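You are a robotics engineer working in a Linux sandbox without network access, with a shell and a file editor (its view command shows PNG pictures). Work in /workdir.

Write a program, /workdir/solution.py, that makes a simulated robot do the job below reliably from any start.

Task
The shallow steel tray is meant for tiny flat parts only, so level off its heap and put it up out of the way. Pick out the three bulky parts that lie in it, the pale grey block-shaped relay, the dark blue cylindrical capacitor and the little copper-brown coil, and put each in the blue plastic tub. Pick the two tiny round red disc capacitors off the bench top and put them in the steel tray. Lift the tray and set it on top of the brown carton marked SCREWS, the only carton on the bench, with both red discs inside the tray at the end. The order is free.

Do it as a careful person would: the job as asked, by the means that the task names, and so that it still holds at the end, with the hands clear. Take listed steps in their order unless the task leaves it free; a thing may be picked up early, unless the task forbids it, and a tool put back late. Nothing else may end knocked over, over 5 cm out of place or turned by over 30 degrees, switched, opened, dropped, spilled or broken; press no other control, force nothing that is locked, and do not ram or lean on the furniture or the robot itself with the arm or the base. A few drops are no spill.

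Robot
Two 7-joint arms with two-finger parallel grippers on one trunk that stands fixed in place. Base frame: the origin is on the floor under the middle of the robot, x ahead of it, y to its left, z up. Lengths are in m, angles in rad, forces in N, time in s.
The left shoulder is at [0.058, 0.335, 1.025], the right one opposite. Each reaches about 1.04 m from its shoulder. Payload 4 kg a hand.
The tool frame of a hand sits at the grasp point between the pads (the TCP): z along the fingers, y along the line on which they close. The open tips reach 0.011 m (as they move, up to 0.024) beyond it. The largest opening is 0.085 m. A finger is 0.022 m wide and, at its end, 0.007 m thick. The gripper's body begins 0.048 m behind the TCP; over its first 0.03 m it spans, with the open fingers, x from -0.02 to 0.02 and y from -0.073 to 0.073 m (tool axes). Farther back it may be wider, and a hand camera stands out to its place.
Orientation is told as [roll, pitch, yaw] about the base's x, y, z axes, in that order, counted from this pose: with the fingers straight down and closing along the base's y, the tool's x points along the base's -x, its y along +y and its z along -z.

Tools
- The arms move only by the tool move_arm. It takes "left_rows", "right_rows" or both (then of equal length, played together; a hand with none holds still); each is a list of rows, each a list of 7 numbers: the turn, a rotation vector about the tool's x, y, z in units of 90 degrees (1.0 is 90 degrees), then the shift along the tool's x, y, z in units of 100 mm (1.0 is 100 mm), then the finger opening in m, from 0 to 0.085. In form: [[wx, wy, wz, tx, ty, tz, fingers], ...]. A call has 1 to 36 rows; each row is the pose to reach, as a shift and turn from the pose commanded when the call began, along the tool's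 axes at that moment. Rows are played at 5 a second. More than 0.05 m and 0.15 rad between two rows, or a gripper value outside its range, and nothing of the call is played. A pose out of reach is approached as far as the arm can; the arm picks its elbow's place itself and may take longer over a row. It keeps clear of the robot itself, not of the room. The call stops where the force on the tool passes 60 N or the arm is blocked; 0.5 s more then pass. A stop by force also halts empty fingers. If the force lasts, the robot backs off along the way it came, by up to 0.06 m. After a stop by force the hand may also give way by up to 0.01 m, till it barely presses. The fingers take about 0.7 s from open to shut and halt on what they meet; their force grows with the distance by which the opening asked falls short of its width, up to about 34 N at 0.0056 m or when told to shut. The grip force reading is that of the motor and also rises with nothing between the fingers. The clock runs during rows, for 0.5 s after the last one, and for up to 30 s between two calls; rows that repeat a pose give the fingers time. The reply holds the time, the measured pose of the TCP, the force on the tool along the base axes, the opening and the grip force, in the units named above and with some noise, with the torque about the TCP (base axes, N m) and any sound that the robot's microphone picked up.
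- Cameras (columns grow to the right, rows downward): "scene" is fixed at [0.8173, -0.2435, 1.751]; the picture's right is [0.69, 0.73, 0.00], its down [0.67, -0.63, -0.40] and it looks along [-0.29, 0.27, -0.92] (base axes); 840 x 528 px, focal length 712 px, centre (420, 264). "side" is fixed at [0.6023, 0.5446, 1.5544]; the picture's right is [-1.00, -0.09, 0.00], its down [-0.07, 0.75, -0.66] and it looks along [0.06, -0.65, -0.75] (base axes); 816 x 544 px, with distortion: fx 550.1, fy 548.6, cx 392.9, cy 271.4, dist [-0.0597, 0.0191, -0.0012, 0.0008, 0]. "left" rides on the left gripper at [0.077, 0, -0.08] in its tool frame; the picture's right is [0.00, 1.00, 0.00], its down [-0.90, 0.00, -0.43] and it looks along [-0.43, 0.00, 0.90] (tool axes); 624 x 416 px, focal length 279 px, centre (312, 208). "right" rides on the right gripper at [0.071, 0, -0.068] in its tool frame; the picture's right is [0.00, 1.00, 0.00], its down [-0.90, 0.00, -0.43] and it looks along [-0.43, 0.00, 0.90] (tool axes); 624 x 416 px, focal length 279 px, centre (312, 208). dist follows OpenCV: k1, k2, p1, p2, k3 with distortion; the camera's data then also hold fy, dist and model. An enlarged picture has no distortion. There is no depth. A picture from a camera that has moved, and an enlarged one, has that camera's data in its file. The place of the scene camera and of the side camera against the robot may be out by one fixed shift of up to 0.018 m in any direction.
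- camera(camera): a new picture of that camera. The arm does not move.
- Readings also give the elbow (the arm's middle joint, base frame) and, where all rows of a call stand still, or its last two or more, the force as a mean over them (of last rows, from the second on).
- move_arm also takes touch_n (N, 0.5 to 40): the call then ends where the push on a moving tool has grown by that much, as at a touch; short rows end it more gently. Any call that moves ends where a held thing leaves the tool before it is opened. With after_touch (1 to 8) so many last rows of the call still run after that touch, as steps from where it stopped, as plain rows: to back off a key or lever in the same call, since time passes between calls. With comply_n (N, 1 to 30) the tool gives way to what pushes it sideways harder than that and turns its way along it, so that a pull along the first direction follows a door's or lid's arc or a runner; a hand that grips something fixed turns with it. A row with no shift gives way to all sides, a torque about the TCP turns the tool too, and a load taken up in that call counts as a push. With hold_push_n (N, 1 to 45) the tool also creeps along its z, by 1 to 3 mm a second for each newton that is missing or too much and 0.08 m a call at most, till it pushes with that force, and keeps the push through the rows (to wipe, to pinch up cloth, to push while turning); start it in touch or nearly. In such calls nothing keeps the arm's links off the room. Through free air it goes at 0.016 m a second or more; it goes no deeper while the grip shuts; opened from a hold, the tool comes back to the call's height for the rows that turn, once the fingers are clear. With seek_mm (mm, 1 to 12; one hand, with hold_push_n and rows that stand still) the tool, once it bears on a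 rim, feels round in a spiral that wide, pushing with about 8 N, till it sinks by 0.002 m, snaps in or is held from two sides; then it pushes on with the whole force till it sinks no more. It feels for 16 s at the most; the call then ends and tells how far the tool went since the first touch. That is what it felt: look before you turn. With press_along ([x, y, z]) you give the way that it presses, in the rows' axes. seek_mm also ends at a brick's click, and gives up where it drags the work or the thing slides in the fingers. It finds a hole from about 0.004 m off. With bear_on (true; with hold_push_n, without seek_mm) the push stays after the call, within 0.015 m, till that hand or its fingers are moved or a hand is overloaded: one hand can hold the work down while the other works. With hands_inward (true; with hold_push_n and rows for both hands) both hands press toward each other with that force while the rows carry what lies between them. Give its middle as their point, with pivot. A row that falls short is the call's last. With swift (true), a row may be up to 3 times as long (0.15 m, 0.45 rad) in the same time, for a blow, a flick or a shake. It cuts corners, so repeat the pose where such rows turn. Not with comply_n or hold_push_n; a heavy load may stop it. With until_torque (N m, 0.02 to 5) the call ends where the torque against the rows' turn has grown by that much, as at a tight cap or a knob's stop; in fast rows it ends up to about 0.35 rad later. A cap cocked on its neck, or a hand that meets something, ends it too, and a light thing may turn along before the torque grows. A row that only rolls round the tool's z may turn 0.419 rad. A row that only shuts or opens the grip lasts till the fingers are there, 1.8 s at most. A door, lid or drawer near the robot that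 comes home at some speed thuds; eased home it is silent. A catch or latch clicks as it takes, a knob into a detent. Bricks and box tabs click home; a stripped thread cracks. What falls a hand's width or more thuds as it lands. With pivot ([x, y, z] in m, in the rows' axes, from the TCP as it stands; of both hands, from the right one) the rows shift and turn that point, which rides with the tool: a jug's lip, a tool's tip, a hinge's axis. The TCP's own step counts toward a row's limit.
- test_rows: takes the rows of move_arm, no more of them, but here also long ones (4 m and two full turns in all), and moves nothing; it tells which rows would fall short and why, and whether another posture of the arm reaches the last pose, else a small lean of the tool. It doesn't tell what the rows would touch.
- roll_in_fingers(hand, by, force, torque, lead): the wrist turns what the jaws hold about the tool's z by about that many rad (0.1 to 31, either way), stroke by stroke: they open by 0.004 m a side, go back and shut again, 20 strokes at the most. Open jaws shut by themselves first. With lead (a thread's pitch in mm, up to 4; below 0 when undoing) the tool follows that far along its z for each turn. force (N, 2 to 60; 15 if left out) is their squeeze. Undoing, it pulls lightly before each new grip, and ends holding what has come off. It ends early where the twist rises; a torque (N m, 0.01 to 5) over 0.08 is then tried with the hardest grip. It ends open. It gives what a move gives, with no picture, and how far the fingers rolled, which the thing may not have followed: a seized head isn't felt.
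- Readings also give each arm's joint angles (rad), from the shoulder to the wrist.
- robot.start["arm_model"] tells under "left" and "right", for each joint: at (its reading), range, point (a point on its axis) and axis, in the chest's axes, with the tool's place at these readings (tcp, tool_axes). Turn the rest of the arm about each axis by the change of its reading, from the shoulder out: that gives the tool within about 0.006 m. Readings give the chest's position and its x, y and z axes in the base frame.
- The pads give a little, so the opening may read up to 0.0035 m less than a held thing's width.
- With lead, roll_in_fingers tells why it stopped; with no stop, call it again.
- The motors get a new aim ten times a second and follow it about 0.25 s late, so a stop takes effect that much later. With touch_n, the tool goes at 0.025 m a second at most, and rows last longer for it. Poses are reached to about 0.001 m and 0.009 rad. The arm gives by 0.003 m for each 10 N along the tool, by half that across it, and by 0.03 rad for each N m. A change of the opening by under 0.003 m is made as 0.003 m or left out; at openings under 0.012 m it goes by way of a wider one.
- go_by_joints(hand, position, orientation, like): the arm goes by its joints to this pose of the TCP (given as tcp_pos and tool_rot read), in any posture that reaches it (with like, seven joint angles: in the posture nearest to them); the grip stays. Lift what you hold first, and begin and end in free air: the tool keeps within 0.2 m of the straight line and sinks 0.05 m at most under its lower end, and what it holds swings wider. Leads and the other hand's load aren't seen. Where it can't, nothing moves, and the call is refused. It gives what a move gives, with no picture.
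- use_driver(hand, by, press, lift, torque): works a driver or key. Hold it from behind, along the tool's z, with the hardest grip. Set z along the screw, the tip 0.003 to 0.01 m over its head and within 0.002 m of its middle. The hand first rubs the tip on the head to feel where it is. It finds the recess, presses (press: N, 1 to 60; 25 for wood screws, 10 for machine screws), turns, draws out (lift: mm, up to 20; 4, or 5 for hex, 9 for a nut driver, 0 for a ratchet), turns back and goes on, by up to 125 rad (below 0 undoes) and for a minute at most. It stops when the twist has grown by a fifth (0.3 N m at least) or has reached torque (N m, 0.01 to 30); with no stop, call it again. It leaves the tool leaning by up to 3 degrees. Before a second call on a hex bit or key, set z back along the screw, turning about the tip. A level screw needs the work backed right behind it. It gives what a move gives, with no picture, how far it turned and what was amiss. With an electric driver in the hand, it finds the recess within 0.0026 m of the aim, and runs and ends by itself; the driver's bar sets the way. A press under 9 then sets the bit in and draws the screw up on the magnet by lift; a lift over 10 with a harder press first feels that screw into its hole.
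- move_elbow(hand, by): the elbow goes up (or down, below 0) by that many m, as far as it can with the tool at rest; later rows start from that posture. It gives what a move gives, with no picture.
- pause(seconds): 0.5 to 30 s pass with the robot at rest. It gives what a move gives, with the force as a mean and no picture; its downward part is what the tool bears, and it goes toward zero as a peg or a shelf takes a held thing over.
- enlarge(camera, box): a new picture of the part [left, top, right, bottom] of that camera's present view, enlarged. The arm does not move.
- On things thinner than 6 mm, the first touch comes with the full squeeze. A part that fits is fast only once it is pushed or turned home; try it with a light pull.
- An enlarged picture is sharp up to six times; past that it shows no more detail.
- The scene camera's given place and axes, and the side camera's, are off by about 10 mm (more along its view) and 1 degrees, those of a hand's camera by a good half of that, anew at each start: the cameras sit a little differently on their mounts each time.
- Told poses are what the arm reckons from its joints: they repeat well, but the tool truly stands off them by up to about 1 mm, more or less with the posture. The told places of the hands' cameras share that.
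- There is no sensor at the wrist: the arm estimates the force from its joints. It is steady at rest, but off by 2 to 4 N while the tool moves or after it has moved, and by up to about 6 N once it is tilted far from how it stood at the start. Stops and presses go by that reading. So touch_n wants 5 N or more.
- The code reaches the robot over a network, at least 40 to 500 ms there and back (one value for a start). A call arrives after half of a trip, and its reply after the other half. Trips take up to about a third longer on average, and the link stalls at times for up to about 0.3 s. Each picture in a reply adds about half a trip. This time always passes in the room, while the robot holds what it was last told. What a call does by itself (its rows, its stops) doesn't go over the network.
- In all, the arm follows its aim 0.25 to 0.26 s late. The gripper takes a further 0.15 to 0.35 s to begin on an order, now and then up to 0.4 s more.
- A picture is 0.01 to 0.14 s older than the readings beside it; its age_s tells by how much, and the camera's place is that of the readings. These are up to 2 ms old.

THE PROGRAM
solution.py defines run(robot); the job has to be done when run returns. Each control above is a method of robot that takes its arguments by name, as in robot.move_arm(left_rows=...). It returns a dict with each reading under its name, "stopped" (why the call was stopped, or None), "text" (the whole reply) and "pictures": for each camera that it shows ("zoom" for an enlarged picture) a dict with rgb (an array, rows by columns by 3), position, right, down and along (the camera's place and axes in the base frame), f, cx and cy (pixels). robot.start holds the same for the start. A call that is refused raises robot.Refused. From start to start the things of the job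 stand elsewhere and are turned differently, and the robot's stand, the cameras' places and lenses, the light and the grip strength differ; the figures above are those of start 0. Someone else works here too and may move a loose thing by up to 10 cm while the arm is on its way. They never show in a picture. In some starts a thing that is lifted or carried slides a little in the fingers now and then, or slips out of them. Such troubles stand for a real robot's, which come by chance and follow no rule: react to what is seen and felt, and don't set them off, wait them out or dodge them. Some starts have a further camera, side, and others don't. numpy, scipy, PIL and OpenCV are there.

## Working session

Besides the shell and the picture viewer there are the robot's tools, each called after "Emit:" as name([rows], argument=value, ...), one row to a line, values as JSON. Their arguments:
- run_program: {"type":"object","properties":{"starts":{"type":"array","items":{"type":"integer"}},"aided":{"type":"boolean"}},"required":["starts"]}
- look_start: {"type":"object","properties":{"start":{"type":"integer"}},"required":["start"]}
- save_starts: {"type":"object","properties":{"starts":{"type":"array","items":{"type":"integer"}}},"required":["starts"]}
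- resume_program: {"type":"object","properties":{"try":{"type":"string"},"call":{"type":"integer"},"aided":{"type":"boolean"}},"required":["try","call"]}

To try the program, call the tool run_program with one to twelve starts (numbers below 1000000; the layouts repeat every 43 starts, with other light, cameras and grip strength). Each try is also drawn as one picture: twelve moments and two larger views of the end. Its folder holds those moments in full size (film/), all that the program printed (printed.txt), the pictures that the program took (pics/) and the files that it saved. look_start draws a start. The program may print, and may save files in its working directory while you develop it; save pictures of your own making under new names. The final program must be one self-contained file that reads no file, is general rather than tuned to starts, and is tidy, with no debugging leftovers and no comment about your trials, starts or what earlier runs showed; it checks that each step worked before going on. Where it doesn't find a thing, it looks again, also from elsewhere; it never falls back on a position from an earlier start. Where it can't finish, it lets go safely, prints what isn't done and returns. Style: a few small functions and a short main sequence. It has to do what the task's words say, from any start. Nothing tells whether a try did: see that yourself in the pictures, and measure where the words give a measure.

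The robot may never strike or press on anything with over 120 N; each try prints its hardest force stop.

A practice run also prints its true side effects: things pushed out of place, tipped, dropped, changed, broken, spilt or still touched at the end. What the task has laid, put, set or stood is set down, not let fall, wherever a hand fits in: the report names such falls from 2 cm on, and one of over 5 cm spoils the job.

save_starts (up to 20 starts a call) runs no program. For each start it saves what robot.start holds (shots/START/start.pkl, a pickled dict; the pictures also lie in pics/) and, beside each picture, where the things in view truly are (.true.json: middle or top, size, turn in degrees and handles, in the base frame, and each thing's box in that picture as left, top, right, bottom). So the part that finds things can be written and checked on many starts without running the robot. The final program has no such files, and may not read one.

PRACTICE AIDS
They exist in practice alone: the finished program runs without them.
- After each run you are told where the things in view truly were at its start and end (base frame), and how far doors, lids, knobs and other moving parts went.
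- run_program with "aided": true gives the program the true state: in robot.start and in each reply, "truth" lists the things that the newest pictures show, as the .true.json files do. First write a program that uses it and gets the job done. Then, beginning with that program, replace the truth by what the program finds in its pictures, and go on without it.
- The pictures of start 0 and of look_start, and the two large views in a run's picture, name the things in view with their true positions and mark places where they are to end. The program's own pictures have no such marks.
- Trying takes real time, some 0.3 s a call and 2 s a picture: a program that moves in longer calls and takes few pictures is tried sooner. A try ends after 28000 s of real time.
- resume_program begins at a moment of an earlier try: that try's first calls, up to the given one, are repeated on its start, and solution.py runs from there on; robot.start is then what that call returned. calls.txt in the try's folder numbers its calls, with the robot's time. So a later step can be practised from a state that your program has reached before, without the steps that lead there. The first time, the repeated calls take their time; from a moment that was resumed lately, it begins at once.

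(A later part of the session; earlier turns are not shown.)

Emit:
run_program(starts=[273,316,359,402,445,488,531,574], aided=true)

```text
start 273: the program crashed; ended at 28 s after 15 calls; force stops 0; side effects: none; picture: runs/028_start273/film.png
truly, at the start (base frame, m): relay middle [0.77, -0.01, 0.775], turned -180.0 degrees; blue parts tub middle [0.84, -0.175, 0.78], turned -150.0 degrees; capacitor middle [0.692, -0.006, 0.771], turned -90.0 degrees; choke coil middle [0.734, -0.012, 0.77], turned -180.0 degrees; disc capacitor middle [0.738, 0.278, 0.762], turned -53.0 degrees; parts tray middle [0.73, -0.01, 0.77], turned 175.0 degrees; disc capacitor middle [0.793, 0.08, 0.762], turned 63.0 degrees; spares box middle [0.64, -0.201, 0.805], turned 12.0 degrees; far socket switch middle [0.573, 0.345, 0.798], turned to -10.0 degrees (shut -10.0, open 10.0); black plug adapter middle [0.564, 0.401, 0.812], turned -120.0 degrees; iron rest middle [0.615, 0.12, 0.782], turned -92.0 degrees; heat sink middle [0.624, 0.284, 0.775], turned -130.0 degrees; mains switch middle [0.528, -0.284, 0.637], turned to 10.0 degrees (shut -10.0, open 10.0); middle socket switch middle [0.595, 0.383, 0.798], turned to -10.0 degrees (shut -10.0, open 10.0); extension board middle [0.578, 0.393, 0.778], turned -120.0 degrees; orange iron plug middle [0.59, 0.434, 0.808], turned -120.0 degrees
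truly, at the end (base frame, m): relay middle [0.77, -0.01, 0.775], turned -180.0 degrees; blue parts tub middle [0.84, -0.175, 0.78], turned -150.0 degrees; capacitor middle [0.692, -0.006, 0.771], turned -90.0 degrees; choke coil middle [0.734, -0.012, 0.77], turned -180.0 degrees; disc capacitor middle [0.738, 0.278, 0.762], turned -53.0 degrees; parts tray middle [0.73, -0.01, 0.77], turned 175.0 degrees; disc capacitor middle [0.793, 0.08, 0.762], turned 63.0 degrees; spares box middle [0.64, -0.201, 0.805], turned 12.0 degrees; heat sink middle [0.624, 0.284, 0.775], turned -130.0 degrees; black jumper wire middle [0.722, 0.308, 0.761]; screw middle [0.673, 0.315, 0.762], turned 130.0 degrees; tester switch middle [0.765, 0.162, 0.795], turned to -10.0 degrees (shut -10.0, open 10.0); screw middle [0.774, 0.261, 0.762], turned 40.0 degrees; red slider middle [0.705, 0.354, 0.774], slid to -0.0 (shut 0.0, open 0.012); slide switch middle [0.704, 0.352, 0.765], turned -94.0 degrees; screw middle [0.673, 0.346, 0.762], turned 60.0 degrees
truly, parts that move: far socket switch turns from -10 (shut) to 10 (open) degrees: -10 at the start, -10 to -10 on the way, -10 at the end; mains switch turns from -10 (shut) to 10 (open) degrees: 10 at the start, 10 to 10 on the way, 10 at the end; middle socket switch turns from -10 (shut) to 10 (open) degrees: -10 at the start, -10 to -10 on the way, -10 at the end; tester switch turns from -10 (shut) to 10 (open) degrees: -10 at the start, -10 to -10 on the way, -10 at the end; red slider slides from 0 (shut) to 12 (open) mm: -0 at the start, -0 to -0 on the way, -0 at the end; sprung battery contact slides from 0 (shut) to 4 (open) mm: -0 at the start, -0 to -0 on the way, -0 at the end; black test button slides from 0 (shut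) to 1 (open) mm: -0 at the start, -0 to -0 on the way, -0 at the end
Traceback (most recent call last):
  File "solution.py", line 859, in run
    def run(robot): lab(robot,choose,85)
                    ~~~^^^^^^^^^^^^^^^^^
  File "solution.py", line 815, in lab
    vs=arm.overlook(d.foot,3); p,grip=plan_pick(arm,Terrain(d.foot,[],vs,d),d,failed); t=dict(kind='rec',op=grip.width+grip.slack,sq=[grip.squeeze],press=.5); d0=d; p0=p; failed.append(p)
  File "solution.py", line 594, in overlook
    views.append(self.look(point, zoom))
                 ~~~~~~~~~^^^^^^^^^^^^^
  File "solution.py", line 569, in look
    whole = View(self.robot.start["pictures"][self.side], head, [])
                 ~~~~~~~~~~~~~~~~^^^^^^^^^^^^
TypeError: 'function' object is not subscriptable

start 316: the program crashed; ended at 29 s after 15 calls; force stops 0; side effects: none; picture: runs/028_start316/film.png
truly, at the start (base frame, m): relay middle [0.77, -0.01, 0.775], turned 180.0 degrees; blue parts tub middle [0.84, -0.175, 0.78], turned -150.0 degrees; capacitor middle [0.692, -0.006, 0.771], turned -90.0 degrees; choke coil middle [0.734, -0.012, 0.77], turned 180.0 degrees; disc capacitor middle [0.738, 0.278, 0.762], turned -53.0 degrees; parts tray middle [0.73, -0.01, 0.77], turned 175.0 degrees; disc capacitor middle [0.793, 0.08, 0.762], turned 63.0 degrees; spares box middle [0.64, -0.201, 0.805], turned 12.0 degrees; far socket switch middle [0.573, 0.345, 0.798], turned to -10.0 degrees (shut -10.0, open 10.0); black plug adapter middle [0.564, 0.401, 0.812], turned -120.0 degrees; iron rest middle [0.615, 0.12, 0.782], turned -92.0 degrees; middle socket switch middle [0.596, 0.383, 0.798], turned to -10.0 degrees (shut -10.0, open 10.0); heat sink middle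 [0.624, 0.284, 0.775], turned -130.0 degrees; extension board middle [0.579, 0.392, 0.778], turned -120.0 degrees; orange iron plug middle [0.59, 0.434, 0.808], turned -120.0 degrees; near socket switch middle [0.617, 0.419, 0.798], turned to -10.0 degrees (shut -10.0, open 10.0)
truly, at the end (base frame, m): relay middle [0.77, -0.01, 0.775], turned 180.0 degrees; blue parts tub middle [0.84, -0.175, 0.78], turned -150.0 degrees; capacitor middle [0.692, -0.006, 0.771], turned -90.0 degrees; choke coil middle [0.734, -0.012, 0.77], turned 180.0 degrees; disc capacitor middle [0.738, 0.278, 0.762], turned -53.0 degrees; parts tray middle [0.73, -0.01, 0.77], turned 175.0 degrees; disc capacitor middle [0.793, 0.08, 0.762], turned 63.0 degrees; spares box middle [0.64, -0.201, 0.805], turned 12.0 degrees; heat sink middle [0.624, 0.284, 0.775], turned -130.0 degrees; black jumper wire middle [0.722, 0.308, 0.761]; screw middle [0.673, 0.315, 0.762], turned 130.0 degrees; tester switch middle [0.765, 0.162, 0.795], turned to -10.0 degrees (shut -10.0, open 10.0); screw middle [0.774, 0.26, 0.762], turned 40.0 degrees; red slider middle [0.705, 0.353, 0.774], slid to -0.0 (shut 0.0, open 0.012); slide switch middle [0.704, 0.351, 0.765], turned -94.0 degrees; screw middle [0.674, 0.345, 0.762], turned 60.0 degrees
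truly, parts that move: far socket switch turns from -10 (shut) to 10 (open) degrees: -10 at the start, -10 to -10 on the way, -10 at the end; middle socket switch turns from -10 (shut) to 10 (open) degrees: -10 at the start, -10 to -10 on the way, -10 at the end; near socket switch turns from -10 (shut) to 10 (open) degrees: -10 at the start, -10 to -10 on the way, -10 at the end; tester switch turns from -10 (shut) to 10 (open) degrees: -10 at the start, -10 to -10 on the way, -10 at the end; sprung battery contact slides from 0 (shut) to 4 (open) mm: -0 at the start, -0 to -0 on the way, -0 at the end; black test button slides from 0 (shut) to 1 (open) mm: -0 at the start, -0 to -0 on the way, -0 at the end; red slider slides from 0 (shut) to 12 (open) mm: -0 at the start, -0 to -0 on the way, -0 at the end
Traceback (most recent call last):
  File "solution.py", line 859, in run
    def run(robot): lab(robot,choose,85)
                    ~~~^^^^^^^^^^^^^^^^^
  File "solution.py", line 815, in lab
    vs=arm.overlook(d.foot,3); p,grip=plan_pick(arm,Terrain(d.foot,[],vs,d),d,failed); t=dict(kind='rec',op=grip.width+grip.slack,sq=[grip.squeeze],press=.5); d0=d; p0=p; failed.append(p)
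  File "solution.py", line 594, in overlook
    views.append(self.look(point, zoom))
                 ~~~~~~~~~^^^^^^^^^^^^^
  File "solution.py", line 569, in look
    whole = View(self.robot.start["pictures"][self.side], head, [])
                 ~~~~~~~~~~~~~~~~^^^^^^^^^^^^
TypeError: 'function' object is not subscriptable

start 359: the program crashed; ended at 26 s after 15 calls; force stops 0; side effects: none; picture: runs/028_start359/film.png
truly, at the start (base frame, m): relay middle [0.77, -0.01, 0.775], turned 180.0 degrees; blue parts tub middle [0.84, -0.175, 0.78], turned -150.0 degrees; capacitor middle [0.692, -0.006, 0.771], turned -90.0 degrees; choke coil middle [0.734, -0.012, 0.77], turned 180.0 degrees; disc capacitor middle [0.738, 0.278, 0.762], turned -53.0 degrees; parts tray middle [0.73, -0.01, 0.77], turned 175.0 degrees; disc capacitor middle [0.793, 0.08, 0.762], turned 63.0 degrees; spares box middle [0.64, -0.201, 0.805], turned 12.0 degrees; iron rest middle [0.615, 0.12, 0.782], turned -92.0 degrees; far socket switch middle [0.573, 0.345, 0.798], turned to -10.0 degrees (shut -10.0, open 10.0); heat sink middle [0.624, 0.284, 0.775], turned -130.0 degrees; black plug adapter middle [0.564, 0.401, 0.812], turned -120.0 degrees; middle socket switch middle [0.596, 0.383, 0.798], turned to -10.0 degrees (shut -10.0, open 10.0); AV line tester middle [0.73, 0.15, 0.777], turned -176.0 degrees; extension board middle [0.579, 0.392, 0.778], turned -120.0 degrees; orange iron plug middle [0.59, 0.434, 0.808], turned -120.0 degrees
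truly, at the end (base frame, m): relay middle [0.77, -0.01, 0.775], turned 180.0 degrees; blue parts tub middle [0.84, -0.175, 0.78], turned -150.0 degrees; capacitor middle [0.692, -0.006, 0.771], turned -90.0 degrees; choke coil middle [0.734, -0.012, 0.77], turned 180.0 degrees; disc capacitor middle [0.738, 0.278, 0.762], turned -53.0 degrees; parts tray middle [0.73, -0.01, 0.77], turned 175.0 degrees; disc capacitor middle [0.793, 0.08, 0.762], turned 63.0 degrees; spares box middle [0.64, -0.201, 0.805], turned 12.0 degrees; heat sink middle [0.624, 0.284, 0.775], turned -130.0 degrees; black jumper wire middle [0.722, 0.308, 0.761]; screw middle [0.673, 0.315, 0.762], turned 130.0 degrees; tester switch middle [0.765, 0.162, 0.795], turned to -10.0 degrees (shut -10.0, open 10.0); screw middle [0.774, 0.26, 0.762], turned 40.0 degrees; red slider middle [0.705, 0.353, 0.774], slid to -0.0 (shut 0.0, open 0.012); slide switch middle [0.704, 0.351, 0.765], turned -94.0 degrees; screw middle [0.674, 0.345, 0.762], turned 60.0 degrees
truly, parts that move: far socket switch turns from -10 (shut) to 10 (open) degrees: -10 at the start, -10 to -10 on the way, -10 at the end; middle socket switch turns from -10 (shut) to 10 (open) degrees: -10 at the start, -10 to -10 on the way, -10 at the end; tester switch turns from -10 (shut) to 10 (open) degrees: -10 at the start, -10 to -10 on the way, -10 at the end; sprung battery contact slides from 0 (shut) to 4 (open) mm: -0 at the start, -0 to -0 on the way, -0 at the end; black test button slides from 0 (shut) to 1 (open) mm: -0 at the start, -0 to -0 on the way, -0 at the end; red slider slides from 0 (shut) to 12 (open) mm: -0 at the start, -0 to -0 on the way, -0 at the end
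Traceback (most recent call last):
  File "solution.py", line 859, in run
    def run(robot): lab(robot,choose,85)
                    ~~~^^^^^^^^^^^^^^^^^
  File "solution.py", line 815, in lab
    vs=arm.overlook(d.foot,3); p,grip=plan_pick(arm,Terrain(d.foot,[],vs,d),d,failed); t=dict(kind='rec',op=grip.width+grip.slack,sq=[grip.squeeze],press=.5); d0=d; p0=p; failed.append(p)
  File "solution.py", line 594, in overlook
    views.append(self.look(point, zoom))
                 ~~~~~~~~~^^^^^^^^^^^^^
  File "solution.py", line 569, in look
    whole = View(self.robot.start["pictures"][self.side], head, [])
                 ~~~~~~~~~~~~~~~~^^^^^^^^^^^^
TypeError: 'function' object is not subscriptable

start 402: the program crashed; ended at 28 s after 15 calls; force stops 0; side effects: none; picture: runs/028_start402/film.png
truly, at the start (base frame, m): relay middle [0.77, -0.01, 0.775], turned 180.0 degrees; blue parts tub middle [0.84, -0.175, 0.78], turned -150.0 degrees; capacitor middle [0.692, -0.006, 0.771], turned -90.0 degrees; choke coil middle [0.734, -0.012, 0.77], turned 180.0 degrees; disc capacitor middle [0.738, 0.278, 0.762], turned -53.0 degrees; parts tray middle [0.73, -0.01, 0.77], turned 175.0 degrees; disc capacitor middle [0.793, 0.08, 0.762], turned 63.0 degrees; spares box middle [0.64, -0.201, 0.805], turned 12.0 degrees; far socket switch middle [0.573, 0.345, 0.798], turned to -10.0 degrees (shut -10.0, open 10.0); iron rest middle [0.615, 0.12, 0.782], turned -92.0 degrees; black plug adapter middle [0.564, 0.401, 0.812], turned -120.0 degrees; heat sink middle [0.624, 0.284, 0.775], turned -130.0 degrees; middle socket switch middle [0.596, 0.383, 0.798], turned to -10.0 degrees (shut -10.0, open 10.0); extension board middle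 [0.579, 0.392, 0.778], turned -120.0 degrees; orange iron plug middle [0.59, 0.434, 0.808], turned -120.0 degrees; screw middle [0.673, 0.315, 0.762], turned 130.0 degrees
truly, at the end (base frame, m): relay middle [0.77, -0.01, 0.775], turned 180.0 degrees; blue parts tub middle [0.84, -0.175, 0.78], turned -150.0 degrees; capacitor middle [0.692, -0.006, 0.771], turned -90.0 degrees; choke coil middle [0.734, -0.012, 0.77], turned 180.0 degrees; disc capacitor middle [0.738, 0.278, 0.762], turned -53.0 degrees; parts tray middle [0.73, -0.01, 0.77], turned 175.0 degrees; disc capacitor middle [0.793, 0.08, 0.762], turned 63.0 degrees; spares box middle [0.64, -0.201, 0.805], turned 12.0 degrees; heat sink middle [0.624, 0.284, 0.775], turned -130.0 degrees; black jumper wire middle [0.722, 0.308, 0.761]; screw middle [0.673, 0.315, 0.762], turned 130.0 degrees; tester switch middle [0.765, 0.162, 0.795], turned to -10.0 degrees (shut -10.0, open 10.0); screw middle [0.774, 0.26, 0.762], turned 40.0 degrees; red slider middle [0.705, 0.353, 0.774], slid to -0.0 (shut 0.0, open 0.012); slide switch middle [0.704, 0.351, 0.765], turned -94.0 degrees; screw middle [0.674, 0.345, 0.762], turned 60.0 degrees
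truly, parts that move: far socket switch turns from -10 (shut) to 10 (open) degrees: -10 at the start, -10 to -10 on the way, -10 at the end; middle socket switch turns from -10 (shut) to 10 (open) degrees: -10 at the start, -10 to -10 on the way, -10 at the end; tester switch turns from -10 (shut) to 10 (open) degrees: -10 at the start, -10 to -10 on the way, -10 at the end; sprung battery contact slides from 0 (shut) to 4 (open) mm: -0 at the start, -0 to -0 on the way, -0 at the end; black test button slides from 0 (shut) to 1 (open) mm: -0 at the start, -0 to -0 on the way, -0 at the end; red slider slides from 0 (shut) to 12 (open) mm: -0 at the start, -0 to -0 on the way, -0 at the end
Traceback (most recent call last):
  File "solution.py", line 859, in run
    def run(robot): lab(robot,choose,85)
                    ~~~^^^^^^^^^^^^^^^^^
  File "solution.py", line 815, in lab
    vs=arm.overlook(d.foot,3); p,grip=plan_pick(arm,Terrain(d.foot,[],vs,d),d,failed); t=dict(kind='rec',op=grip.width+grip.slack,sq=[grip.squeeze],press=.5); d0=d; p0=p; failed.append(p)
  File "solution.py", line 594, in overlook
    views.append(self.look(point, zoom))
                 ~~~~~~~~~^^^^^^^^^^^^^
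  File "solution.py", line 569, in look
    whole = View(self.robot.start["pictures"][self.side], head, [])
                 ~~~~~~~~~~~~~~~~^^^^^^^^^^^^
TypeError: 'function' object is not subscriptable

start 445: the program crashed; ended at 26 s after 15 calls; force stops 0; side effects: none; picture: runs/028_start445/film.png
truly, at the start (base frame, m): relay middle [0.77, -0.01, 0.775], turned -180.0 degrees; blue parts tub middle [0.84, -0.175, 0.78], turned -150.0 degrees; capacitor middle [0.692, -0.006, 0.771], turned -90.0 degrees; choke coil middle [0.734, -0.012, 0.77], turned -180.0 degrees; disc capacitor middle [0.738, 0.278, 0.762], turned -53.0 degrees; parts tray middle [0.73, -0.01, 0.77], turned 175.0 degrees; disc capacitor middle [0.793, 0.08, 0.762], turned 63.0 degrees; spares box middle [0.64, -0.201, 0.805], turned 12.0 degrees; far socket switch middle [0.573, 0.345, 0.798], turned to -10.0 degrees (shut -10.0, open 10.0); black plug adapter middle [0.564, 0.401, 0.812], turned -120.0 degrees; middle socket switch middle [0.595, 0.383, 0.798], turned to -10.0 degrees (shut -10.0, open 10.0); heat sink middle [0.624, 0.284, 0.775], turned -130.0 degrees; orange iron plug middle [0.59, 0.434, 0.808], turned -120.0 degrees; extension board middle [0.578, 0.393, 0.778], turned -120.0 degrees; iron rest middle [0.615, 0.12, 0.782], turned -92.0 degrees; near socket switch middle [0.616, 0.419, 0.798], turned to -10.0 degrees (shut -10.0, open 10.0)
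truly, at the end (base frame, m): relay middle [0.77, -0.01, 0.775], turned -180.0 degrees; blue parts tub middle [0.84, -0.175, 0.78], turned -150.0 degrees; capacitor middle [0.692, -0.006, 0.771], turned -90.0 degrees; choke coil middle [0.734, -0.012, 0.77], turned -180.0 degrees; disc capacitor middle [0.738, 0.278, 0.762], turned -53.0 degrees; parts tray middle [0.73, -0.01, 0.77], turned 175.0 degrees; disc capacitor middle [0.793, 0.08, 0.762], turned 63.0 degrees; spares box middle [0.64, -0.201, 0.805], turned 12.0 degrees; black jumper wire middle [0.722, 0.308, 0.761]; heat sink middle [0.624, 0.284, 0.775], turned -130.0 degrees; screw middle [0.673, 0.315, 0.762], turned 130.0 degrees; tester switch middle [0.765, 0.162, 0.795], turned to -10.0 degrees (shut -10.0, open 10.0); screw middle [0.774, 0.261, 0.762], turned 40.0 degrees; red slider middle [0.705, 0.354, 0.774], slid to -0.0 (shut 0.0, open 0.012); slide switch middle [0.704, 0.352, 0.765], turned -94.0 degrees; screw middle [0.673, 0.346, 0.762], turned 60.0 degrees
truly, parts that move: far socket switch turns from -10 (shut) to 10 (open) degrees: -10 at the start, -10 to -10 on the way, -10 at the end; middle socket switch turns from -10 (shut) to 10 (open) degrees: -10 at the start, -10 to -10 on the way, -10 at the end; near socket switch turns from -10 (shut) to 10 (open) degrees: -10 at the start, -10 to -10 on the way, -10 at the end; tester switch turns from -10 (shut) to 10 (open) degrees: -10 at the start, -10 to -10 on the way, -10 at the end; sprung battery contact slides from 0 (shut) to 4 (open) mm: -0 at the start, -0 to -0 on the way, -0 at the end; black test button slides from 0 (shut) to 1 (open) mm: -0 at the start, -0 to -0 on the way, -0 at the end; red slider slides from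 0 (shut) to 12 (open) mm: -0 at the start, -0 to -0 on the way, -0 at the end
Traceback (most recent call last):
  File "solution.py", line 859, in run
    def run(robot): lab(robot,choose,85)
                    ~~~^^^^^^^^^^^^^^^^^
  File "solution.py", line 815, in lab
    vs=arm.overlook(d.foot,3); p,grip=plan_pick(arm,Terrain(d.foot,[],vs,d),d,failed); t=dict(kind='rec',op=grip.width+grip.slack,sq=[grip.squeeze],press=.5); d0=d; p0=p; failed.append(p)
  File "solution.py", line 594, in overlook
    views.append(self.look(point, zoom))
                 ~~~~~~~~~^^^^^^^^^^^^^
  File "solution.py", line 569, in look
    whole = View(self.robot.start["pictures"][self.side], head, [])
                 ~~~~~~~~~~~~~~~~^^^^^^^^^^^^
TypeError: 'function' object is not subscriptable

start 488: the program crashed; ended at 26 s after 15 calls; force stops 0; side effects: none; picture: runs/028_start488/film.png
truly, at the start (base frame, m): relay middle [0.77, -0.01, 0.775], turned 180.0 degrees; blue parts tub middle [0.84, -0.175, 0.78], turned -150.0 degrees; capacitor middle [0.692, -0.006, 0.771], turned -90.0 degrees; choke coil middle [0.734, -0.012, 0.77], turned 180.0 degrees; disc capacitor middle [0.738, 0.278, 0.762], turned -53.0 degrees; parts tray middle [0.73, -0.01, 0.77], turned 175.0 degrees; disc capacitor middle [0.793, 0.08, 0.762], turned 63.0 degrees; spares box middle [0.64, -0.201, 0.805], turned 12.0 degrees; far socket switch middle [0.573, 0.345, 0.798], turned to -10.0 degrees (shut -10.0, open 10.0); black plug adapter middle [0.564, 0.401, 0.812], turned -120.0 degrees; heat sink middle [0.624, 0.284, 0.775], turned -130.0 degrees; iron rest middle [0.615, 0.12, 0.782], turned -92.0 degrees; middle socket switch middle [0.596, 0.383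, 0.798], turned to -10.0 degrees (shut -10.0, open 10.0); extension board middle [0.579, 0.392, 0.778], turned -120.0 degrees; orange iron plug middle [0.59, 0.434, 0.808], turned -120.0 degrees; near socket switch middle [0.617, 0.419, 0.798], turned to -10.0 degrees (shut -10.0, open 10.0)
truly, at the end (base frame, m): relay middle [0.77, -0.01, 0.775], turned 180.0 degrees; blue parts tub middle [0.84, -0.175, 0.78], turned -150.0 degrees; capacitor middle [0.692, -0.006, 0.771], turned -90.0 degrees; choke coil middle [0.734, -0.012, 0.77], turned 180.0 degrees; disc capacitor middle [0.738, 0.278, 0.762], turned -53.0 degrees; parts tray middle [0.73, -0.01, 0.77], turned 175.0 degrees; disc capacitor middle [0.793, 0.08, 0.762], turned 63.0 degrees; spares box middle [0.64, -0.201, 0.805], turned 12.0 degrees; heat sink middle [0.624, 0.284, 0.775], turned -130.0 degrees; black jumper wire middle [0.722, 0.308, 0.761]; screw middle [0.673, 0.315, 0.762], turned 130.0 degrees; tester switch middle [0.765, 0.162, 0.795], turned to -10.0 degrees (shut -10.0, open 10.0); screw middle [0.774, 0.26, 0.762], turned 40.0 degrees; red slider middle [0.705, 0.353, 0.774], slid to -0.0 (shut 0.0, open 0.012); slide switch middle [0.704, 0.351, 0.765], turned -94.0 degrees; screw middle [0.674, 0.345, 0.762], turned 60.0 degrees
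truly, parts that move: far socket switch turns from -10 (shut) to 10 (open) degrees: -10 at the start, -10 to -10 on the way, -10 at the end; middle socket switch turns from -10 (shut) to 10 (open) degrees: -10 at the start, -10 to -10 on the way, -10 at the end; near socket switch turns from -10 (shut) to 10 (open) degrees: -10 at the start, -10 to -10 on the way, -10 at the end; tester switch turns from -10 (shut) to 10 (open) degrees: -10 at the start, -10 to -10 on the way, -10 at the end; sprung battery contact slides from 0 (shut) to 4 (open) mm: -0 at the start, -0 to -0 on the way, -0 at the end; black test button slides from 0 (shut) to 1 (open) mm: -0 at the start, -0 to -0 on the way, -0 at the end; red slider slides from 0 (shut) to 12 (open) mm: -0 at the start, -0 to -0 on the way, -0 at the end
Traceback (most recent call last):
  File "solution.py", line 859, in run
    def run(robot): lab(robot,choose,85)
                    ~~~^^^^^^^^^^^^^^^^^
  File "solution.py", line 815, in lab
    vs=arm.overlook(d.foot,3); p,grip=plan_pick(arm,Terrain(d.foot,[],vs,d),d,failed); t=dict(kind='rec',op=grip.width+grip.slack,sq=[grip.squeeze],press=.5); d0=d; p0=p; failed.append(p)
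  File "solution.py", line 594, in overlook
    views.append(self.look(point, zoom))
                 ~~~~~~~~~^^^^^^^^^^^^^
  File "solution.py", line 569, in look
    whole = View(self.robot.start["pictures"][self.side], head, [])
                 ~~~~~~~~~~~~~~~~^^^^^^^^^^^^
TypeError: 'function' object is not subscriptable

start 531: the program crashed; ended at 26 s after 15 calls; force stops 0; side effects: none; picture: runs/028_start531/film.png
truly, at the start (base frame, m): relay middle [0.77, -0.01, 0.775], turned 180.0 degrees; blue parts tub middle [0.84, -0.175, 0.78], turned -150.0 degrees; capacitor middle [0.692, -0.006, 0.771], turned -90.0 degrees; choke coil middle [0.734, -0.012, 0.77], turned 180.0 degrees; disc capacitor middle [0.738, 0.278, 0.762], turned -53.0 degrees; parts tray middle [0.73, -0.01, 0.77], turned 175.0 degrees; disc capacitor middle [0.793, 0.08, 0.762], turned 63.0 degrees; spares box middle [0.64, -0.201, 0.805], turned 12.0 degrees; far socket switch middle [0.573, 0.345, 0.798], turned to -10.0 degrees (shut -10.0, open 10.0); iron rest middle [0.615, 0.12, 0.782], turned -92.0 degrees; black plug adapter middle [0.564, 0.401, 0.812], turned -120.0 degrees; heat sink middle [0.624, 0.284, 0.775], turned -130.0 degrees; middle socket switch middle [0.596, 0.383, 0.798], turned to -10.0 degrees (shut -10.0, open 10.0); extension board middle [0.579, 0.392, 0.778], turned -120.0 degrees; orange iron plug middle [0.59, 0.434, 0.808], turned -120.0 degrees; AV line tester middle [0.73, 0.15, 0.777], turned -176.0 degrees
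truly, at the end (base frame, m): relay middle [0.77, -0.01, 0.775], turned 180.0 degrees; blue parts tub middle [0.84, -0.175, 0.78], turned -150.0 degrees; capacitor middle [0.692, -0.006, 0.771], turned -90.0 degrees; choke coil middle [0.734, -0.012, 0.77], turned 180.0 degrees; disc capacitor middle [0.738, 0.278, 0.762], turned -53.0 degrees; parts tray middle [0.73, -0.01, 0.77], turned 175.0 degrees; disc capacitor middle [0.793, 0.08, 0.762], turned 63.0 degrees; spares box middle [0.64, -0.201, 0.805], turned 12.0 degrees; heat sink middle [0.624, 0.284, 0.775], turned -130.0 degrees; black jumper wire middle [0.722, 0.308, 0.761]; screw middle [0.673, 0.315, 0.762], turned 130.0 degrees; tester switch middle [0.765, 0.162, 0.795], turned to -10.0 degrees (shut -10.0, open 10.0); screw middle [0.774, 0.26, 0.762], turned 40.0 degrees; red slider middle [0.705, 0.353, 0.774], slid to -0.0 (shut 0.0, open 0.012); slide switch middle [0.704, 0.351, 0.765], turned -94.0 degrees; screw middle [0.674, 0.345, 0.762], turned 60.0 degrees
truly, parts that move: far socket switch turns from -10 (shut) to 10 (open) degrees: -10 at the start, -10 to -10 on the way, -10 at the end; middle socket switch turns from -10 (shut) to 10 (open) degrees: -10 at the start, -10 to -10 on the way, -10 at the end; tester switch turns from -10 (shut) to 10 (open) degrees: -10 at the start, -10 to -10 on the way, -10 at the end; sprung battery contact slides from 0 (shut) to 4 (open) mm: -0 at the start, -0 to -0 on the way, -0 at the end; black test button slides from 0 (shut) to 1 (open) mm: -0 at the start, -0 to -0 on the way, -0 at the end; red slider slides from 0 (shut) to 12 (open) mm: -0 at the start, -0 to -0 on the way, -0 at the end
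Traceback (most recent call last):
  File "solution.py", line 859, in run
    def run(robot): lab(robot,choose,85)
                    ~~~^^^^^^^^^^^^^^^^^
  File "solution.py", line 815, in lab
    vs=arm.overlook(d.foot,3); p,grip=plan_pick(arm,Terrain(d.foot,[],vs,d),d,failed); t=dict(kind='rec',op=grip.width+grip.slack,sq=[grip.squeeze],press=.5); d0=d; p0=p; failed.append(p)
  File "solution.py", line 594, in overlook
    views.append(self.look(point, zoom))
                 ~~~~~~~~~^^^^^^^^^^^^^
  File "solution.py", line 569, in look
    whole = View(self.robot.start["pictures"][self.side], head, [])
                 ~~~~~~~~~~~~~~~~^^^^^^^^^^^^
TypeError: 'function' object is not subscriptable

start 574: the program crashed; ended at 26 s after 15 calls; force stops 0; side effects: none; picture: runs/028_start574/film.png
truly, at the start (base frame, m): relay middle [0.77, -0.01, 0.775], turned 180.0 degrees; blue parts tub middle [0.84, -0.175, 0.78], turned -150.0 degrees; capacitor middle [0.692, -0.006, 0.771], turned -90.0 degrees; choke coil middle [0.734, -0.012, 0.77], turned 180.0 degrees; disc capacitor middle [0.738, 0.278, 0.762], turned -53.0 degrees; parts tray middle [0.73, -0.01, 0.77], turned 175.0 degrees; disc capacitor middle [0.793, 0.08, 0.762], turned 63.0 degrees; spares box middle [0.64, -0.201, 0.805], turned 12.0 degrees; iron rest middle [0.615, 0.12, 0.782], turned -92.0 degrees; far socket switch middle [0.573, 0.345, 0.798], turned to -10.0 degrees (shut -10.0, open 10.0); heat sink middle [0.624, 0.284, 0.775], turned -130.0 degrees; black plug adapter middle [0.564, 0.401, 0.812], turned -120.0 degrees; AV line tester middle [0.73, 0.15, 0.777], turned -176.0 degrees; middle socket switch middle [0.596, 0.383, 0.798], turned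 to -10.0 degrees (shut -10.0, open 10.0); tester switch middle [0.765, 0.162, 0.795], turned to -10.0 degrees (shut -10.0, open 10.0); extension board middle [0.579, 0.392, 0.778], turned -120.0 degrees
truly, at the end (base frame, m): relay middle [0.77, -0.01, 0.775], turned 180.0 degrees; blue parts tub middle [0.84, -0.175, 0.78], turned -150.0 degrees; capacitor middle [0.692, -0.006, 0.771], turned -90.0 degrees; choke coil middle [0.734, -0.012, 0.77], turned 180.0 degrees; disc capacitor middle [0.738, 0.278, 0.762], turned -53.0 degrees; parts tray middle [0.73, -0.01, 0.77], turned 175.0 degrees; disc capacitor middle [0.793, 0.08, 0.762], turned 63.0 degrees; spares box middle [0.64, -0.201, 0.805], turned 12.0 degrees; black jumper wire middle [0.722, 0.308, 0.761]; heat sink middle [0.624, 0.284, 0.775], turned -130.0 degrees; screw middle [0.673, 0.315, 0.762], turned 130.0 degrees; tester switch middle [0.765, 0.162, 0.795], turned to -10.0 degrees (shut -10.0, open 10.0); screw middle [0.774, 0.26, 0.762], turned 40.0 degrees; red slider middle [0.705, 0.353, 0.774], slid to -0.0 (shut 0.0, open 0.012); slide switch middle [0.704, 0.351, 0.765], turned -94.0 degrees; screw middle [0.674, 0.345, 0.762], turned 60.0 degrees
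truly, parts that move: far socket switch turns from -10 (shut) to 10 (open) degrees: -10 at the start, -10 to -10 on the way, -10 at the end; middle socket switch turns from -10 (shut) to 10 (open) degrees: -10 at the start, -10 to -10 on the way, -10 at the end; tester switch turns from -10 (shut) to 10 (open) degrees: -10 at the start, -10 to -10 on the way, -10 at the end; red slider slides from 0 (shut) to 12 (open) mm: -0 at the start, -0 to -0 on the way, -0 at the end; sprung battery contact slides from 0 (shut) to 4 (open) mm: -0 at the start, -0 to -0 on the way, -0 at the end; black test button slides from 0 (shut) to 1 (open) mm: -0 at the start, -0 to -0 on the way, -0 at the end
Traceback (most recent call last):
  File "solution.py", line 859, in run
    def run(robot): lab(robot,choose,85)
                    ~~~^^^^^^^^^^^^^^^^^
  File "solution.py", line 815, in lab
    vs=arm.overlook(d.foot,3); p,grip=plan_pick(arm,Terrain(d.foot,[],vs,d),d,failed); t=dict(kind='rec',op=grip.width+grip.slack,sq=[grip.squeeze],press=.5); d0=d; p0=p; failed.append(p)
  File "solution.py", line 594, in overlook
    views.append(self.look(point, zoom))
                 ~~~~~~~~~^^^^^^^^^^^^^
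  File "solution.py", line 569, in look
    whole = View(self.robot.start["pictures"][self.side], head, [])
                 ~~~~~~~~~~~~~~~~^^^^^^^^^^^^
TypeError: 'function' object is not subscriptable
```

```bash
cd /workdir && ls && cat x28.py && cat /tmp/t.py && cat build.sh
```

```text
__pycache__
base.py
build.sh
dev.py
dl.sh
ed.py
fid.py
fid2.py
fid3.py
fid4.py
fid5.py
fid6.py
fid7.py
fid8.py
fo.py
fo2.py
lg.py
lit.py
lit2.py
lit3.py
m1.py
mont.py
pics
probe2.py
runs
shots
show.sh
sim.py
sm.sh
solution.py
src
start0
t1.py
t10.py
t11.py
t12.py
t13.py
t2.py
t3.py
t4.py
t5.py
t6.py
t7.py
t8.py
t9.py
tab.py
tab2.py
vt.py
x15.py
x17.py
x19.py
x22.py
x23.py
x24.py
x28.py
xd.py
xr.py
xr2.py
xs.py


def lab(robot,choose,count,home=(.730,.296),last=(.738,.278)):
    import time
    warnings.simplefilter("ignore")
    arm=Arm(robot,'left'); f=open('out.txt','w'); arm.calibrate()
    rng=np.random.default_rng(int(abs(arm.calibration[0][0])*1e9)%100000)
    home=np.r_[home,arm.bench]; S={'T':None,'yaw':0,'tilt':0,'at':np.r_[last,arm.bench]}
    class R:
        def __getattr__(s,k):
            def g(**kw):
                o=getattr(robot,k)(**kw)
                T=[t for t in o.get('truth',[]) if t['name']=='disc capacitor' and t['size'][0]>.0165 and np.hypot(*(t['centre']-S['at'])[:2])<.1]
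                if k in('enlarge','camera'): S['T']=T
                if T:
                    t=min(T,key=lambda t:np.hypot(*(t['centre']-S['at'])[:2])); a=S['yaw']=np.radians(t['yaw']); S['tilt']=t['tilt']; S['at']=np.r_[t['centre'][:2]-.004*np.array([np.cos(a),np.sin(a)]),arm.bench]
                return o
            return g
    arm.robot=R()
    def refind():
        arm.travel(arm.viewpoint(S['at'],.26),.09,WIDE); arm.look()
        return Thing(DISC,S['at'],S['yaw']) if S['T'] else None
    def see(d,r=.008):
        v=[arm.look_past_fingers(d.foot,3)]; s=locate(v,DISC,d.foot,r,sure=1.05)
        return s and replace(s,yaw=S['yaw'])
    d=refind(); t0=time.time(); failed=[]
    for n in range(count):
        if d is None or len(failed)>6: print('disc gone',file=f,flush=True); break
        def pose(d):
            h=d.yaw+np.radians(t['rel'])
            p=frame(apply(d.pose,np.array([t['c']*.001,0,0])),attitude(h,np.radians(t['lean'])))
            u=np.array([np.cos(h),np.sin(h),0])
            return shifted(p,HALF_PAD*p[:3,0]-t.get('along',0)*.001*u-tip(t['op'])*p[:3,2])
        if np.linalg.norm(d.foot-home)>.014:
            vs=arm.overlook(d.foot,3); p,grip=plan_pick(arm,Terrain(d.foot,[],vs,d),d,failed); t=dict(kind='rec',op=grip.width+grip.slack,sq=[grip.squeeze],press=.5); d0=d; p0=p; failed.append(p)
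            if p is None: break
            pose=lambda d:shifted(p0,d.foot-d0.foot); head=np.arctan2(p[1,0],p[0,0]); t['rel']=round(np.degrees(wrap(head-d.yaw)))
        else:
            for _ in range(500):
                t=choose(rng); p=pose(d); head=d.yaw+np.radians(t['rel'])
                if abs(wrap(head))<1.5 and arm.reaches(p): break
            grip=replace(GRIPS[DISC][0],squeeze=t['sq'][-1],width=.0165 if t['kind']=='len' else .009)
        arm.travel(backed(p,HOVER),.06,t['op'])
        s=see(d,.02)
        if not s: d=refind(); continue
        d=s; p=pose(d); tilt0=S['tilt']; B=Rotation.from_euler('z',d.yaw).as_matrix()
        T=arm.touch_down(p); s=see(replace(d,foot=d.foot+T*UP))
        if not s or T>.004:
            print(n,'bad touch',round(T*1000,1),t,file=f,flush=True); failed.append(p); arm.go(backed(arm.pose,.045),step=.02); d=refind(); continue
        dy=np.degrees(wrap(s.yaw-d.yaw)); p=shifted(p,s.foot-d.foot); arm.go(backed(arm.pose,-t['press']*.001))
        e2=(arm.pose-p)[:3,3]@B*1000; F=arm.reading['left_force'][2]
        for q in t['sq']: arm.set_fingers(q)
        w=arm.width; g=arm.reading['left_grip_force']; res='miss'; w2=g2=turn=0
        if arm.holds(grip):
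            q=arm.pose; arm.load=Load(s,grip,q); res='lift'
            arm.go(shifted(q,.012*UP),step=.005)
            if arm.load: res='shake'; arm.go(shifted(q,(-.015,0,.012)),shifted(q,(0,0,.012)),step=.02)
            for _ in range(50):
                turn=rng.uniform(-1.2,1.2)-wrap(head)
                q2=frame(home,Rotation.from_euler('z',turn))@frame(-d.foot,Rotation.identity())@q
                if arm.reaches(q2): break
            if arm.load: arm.go(shifted(q2,.012*UP),step=.02)
            if arm.load: res='OK'; failed=[]; S['at']=home; w2=arm.width; g2=arm.reading['left_grip_force']; arm.go(shifted(q2,.001*UP),step=.003)
        arm.load=None; arm.set_fingers(min(t['op'],.024)); arm.go(backed(arm.pose,.05),step=.02)
        d2=(see(replace(d,foot=home),.02) if res=='OK' else see(d,.025)) or refind()
        o=dict(t,res=res,T=round(T*1000,1),e2=e2.round(1).tolist(),dy=round(dy),F=F,w=round(w*1000,1),g=g,w2=round(w2*1000,1),g2=g2,tilt=tilt0,tilt2=S['tilt'],
               mv=d2 and round(float(np.linalg.norm(d2.foot-(home if res=='OK' else d.foot))*1000),1),turn=d2 and round(np.degrees(wrap(d2.yaw-d.yaw-(turn if res=='OK' else 0)))),at=d.foot[:2].round(3).tolist(),time=round(time.time()-t0))
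        print(n,repr(o).replace('np.float64',''),file=f,flush=True); d=d2
    print(' '*2500)


def choose(rng):
    pick=lambda *a:a[rng.integers(len(a))]
    skew=pick(0,0,0,10,20,30); lean=pick(0,8,16,24,32,42) if skew<=10 else pick(30,37,45)
    c=rng.uniform(-1.5,2.5) if rng.random()<.6 else rng.uniform(5,8.5)
    t=dict(kind='side',rel=pick(0,180)+skew*pick(-1,1),lean=lean,c=round(float(c),1),op=.0155 if skew<=10 else .02,sq=pick([.0055],[.0125,.0093,.0058]),press=pick(.5,2.5))
    if lean<10: t['along']=pick(0,3,6) if lean else 8
    return t
def run(robot): lab(robot,choose,85)
#!/bin/bash
cd /workdir; if [ "$1" = final ]; then cat src/[a-e]_*.py > solution.py; else cat src/[a-e]_*.py src/z_dev.py > solution.py; fi; python3 -m py_compile solution.py && wc -l solution.py
```

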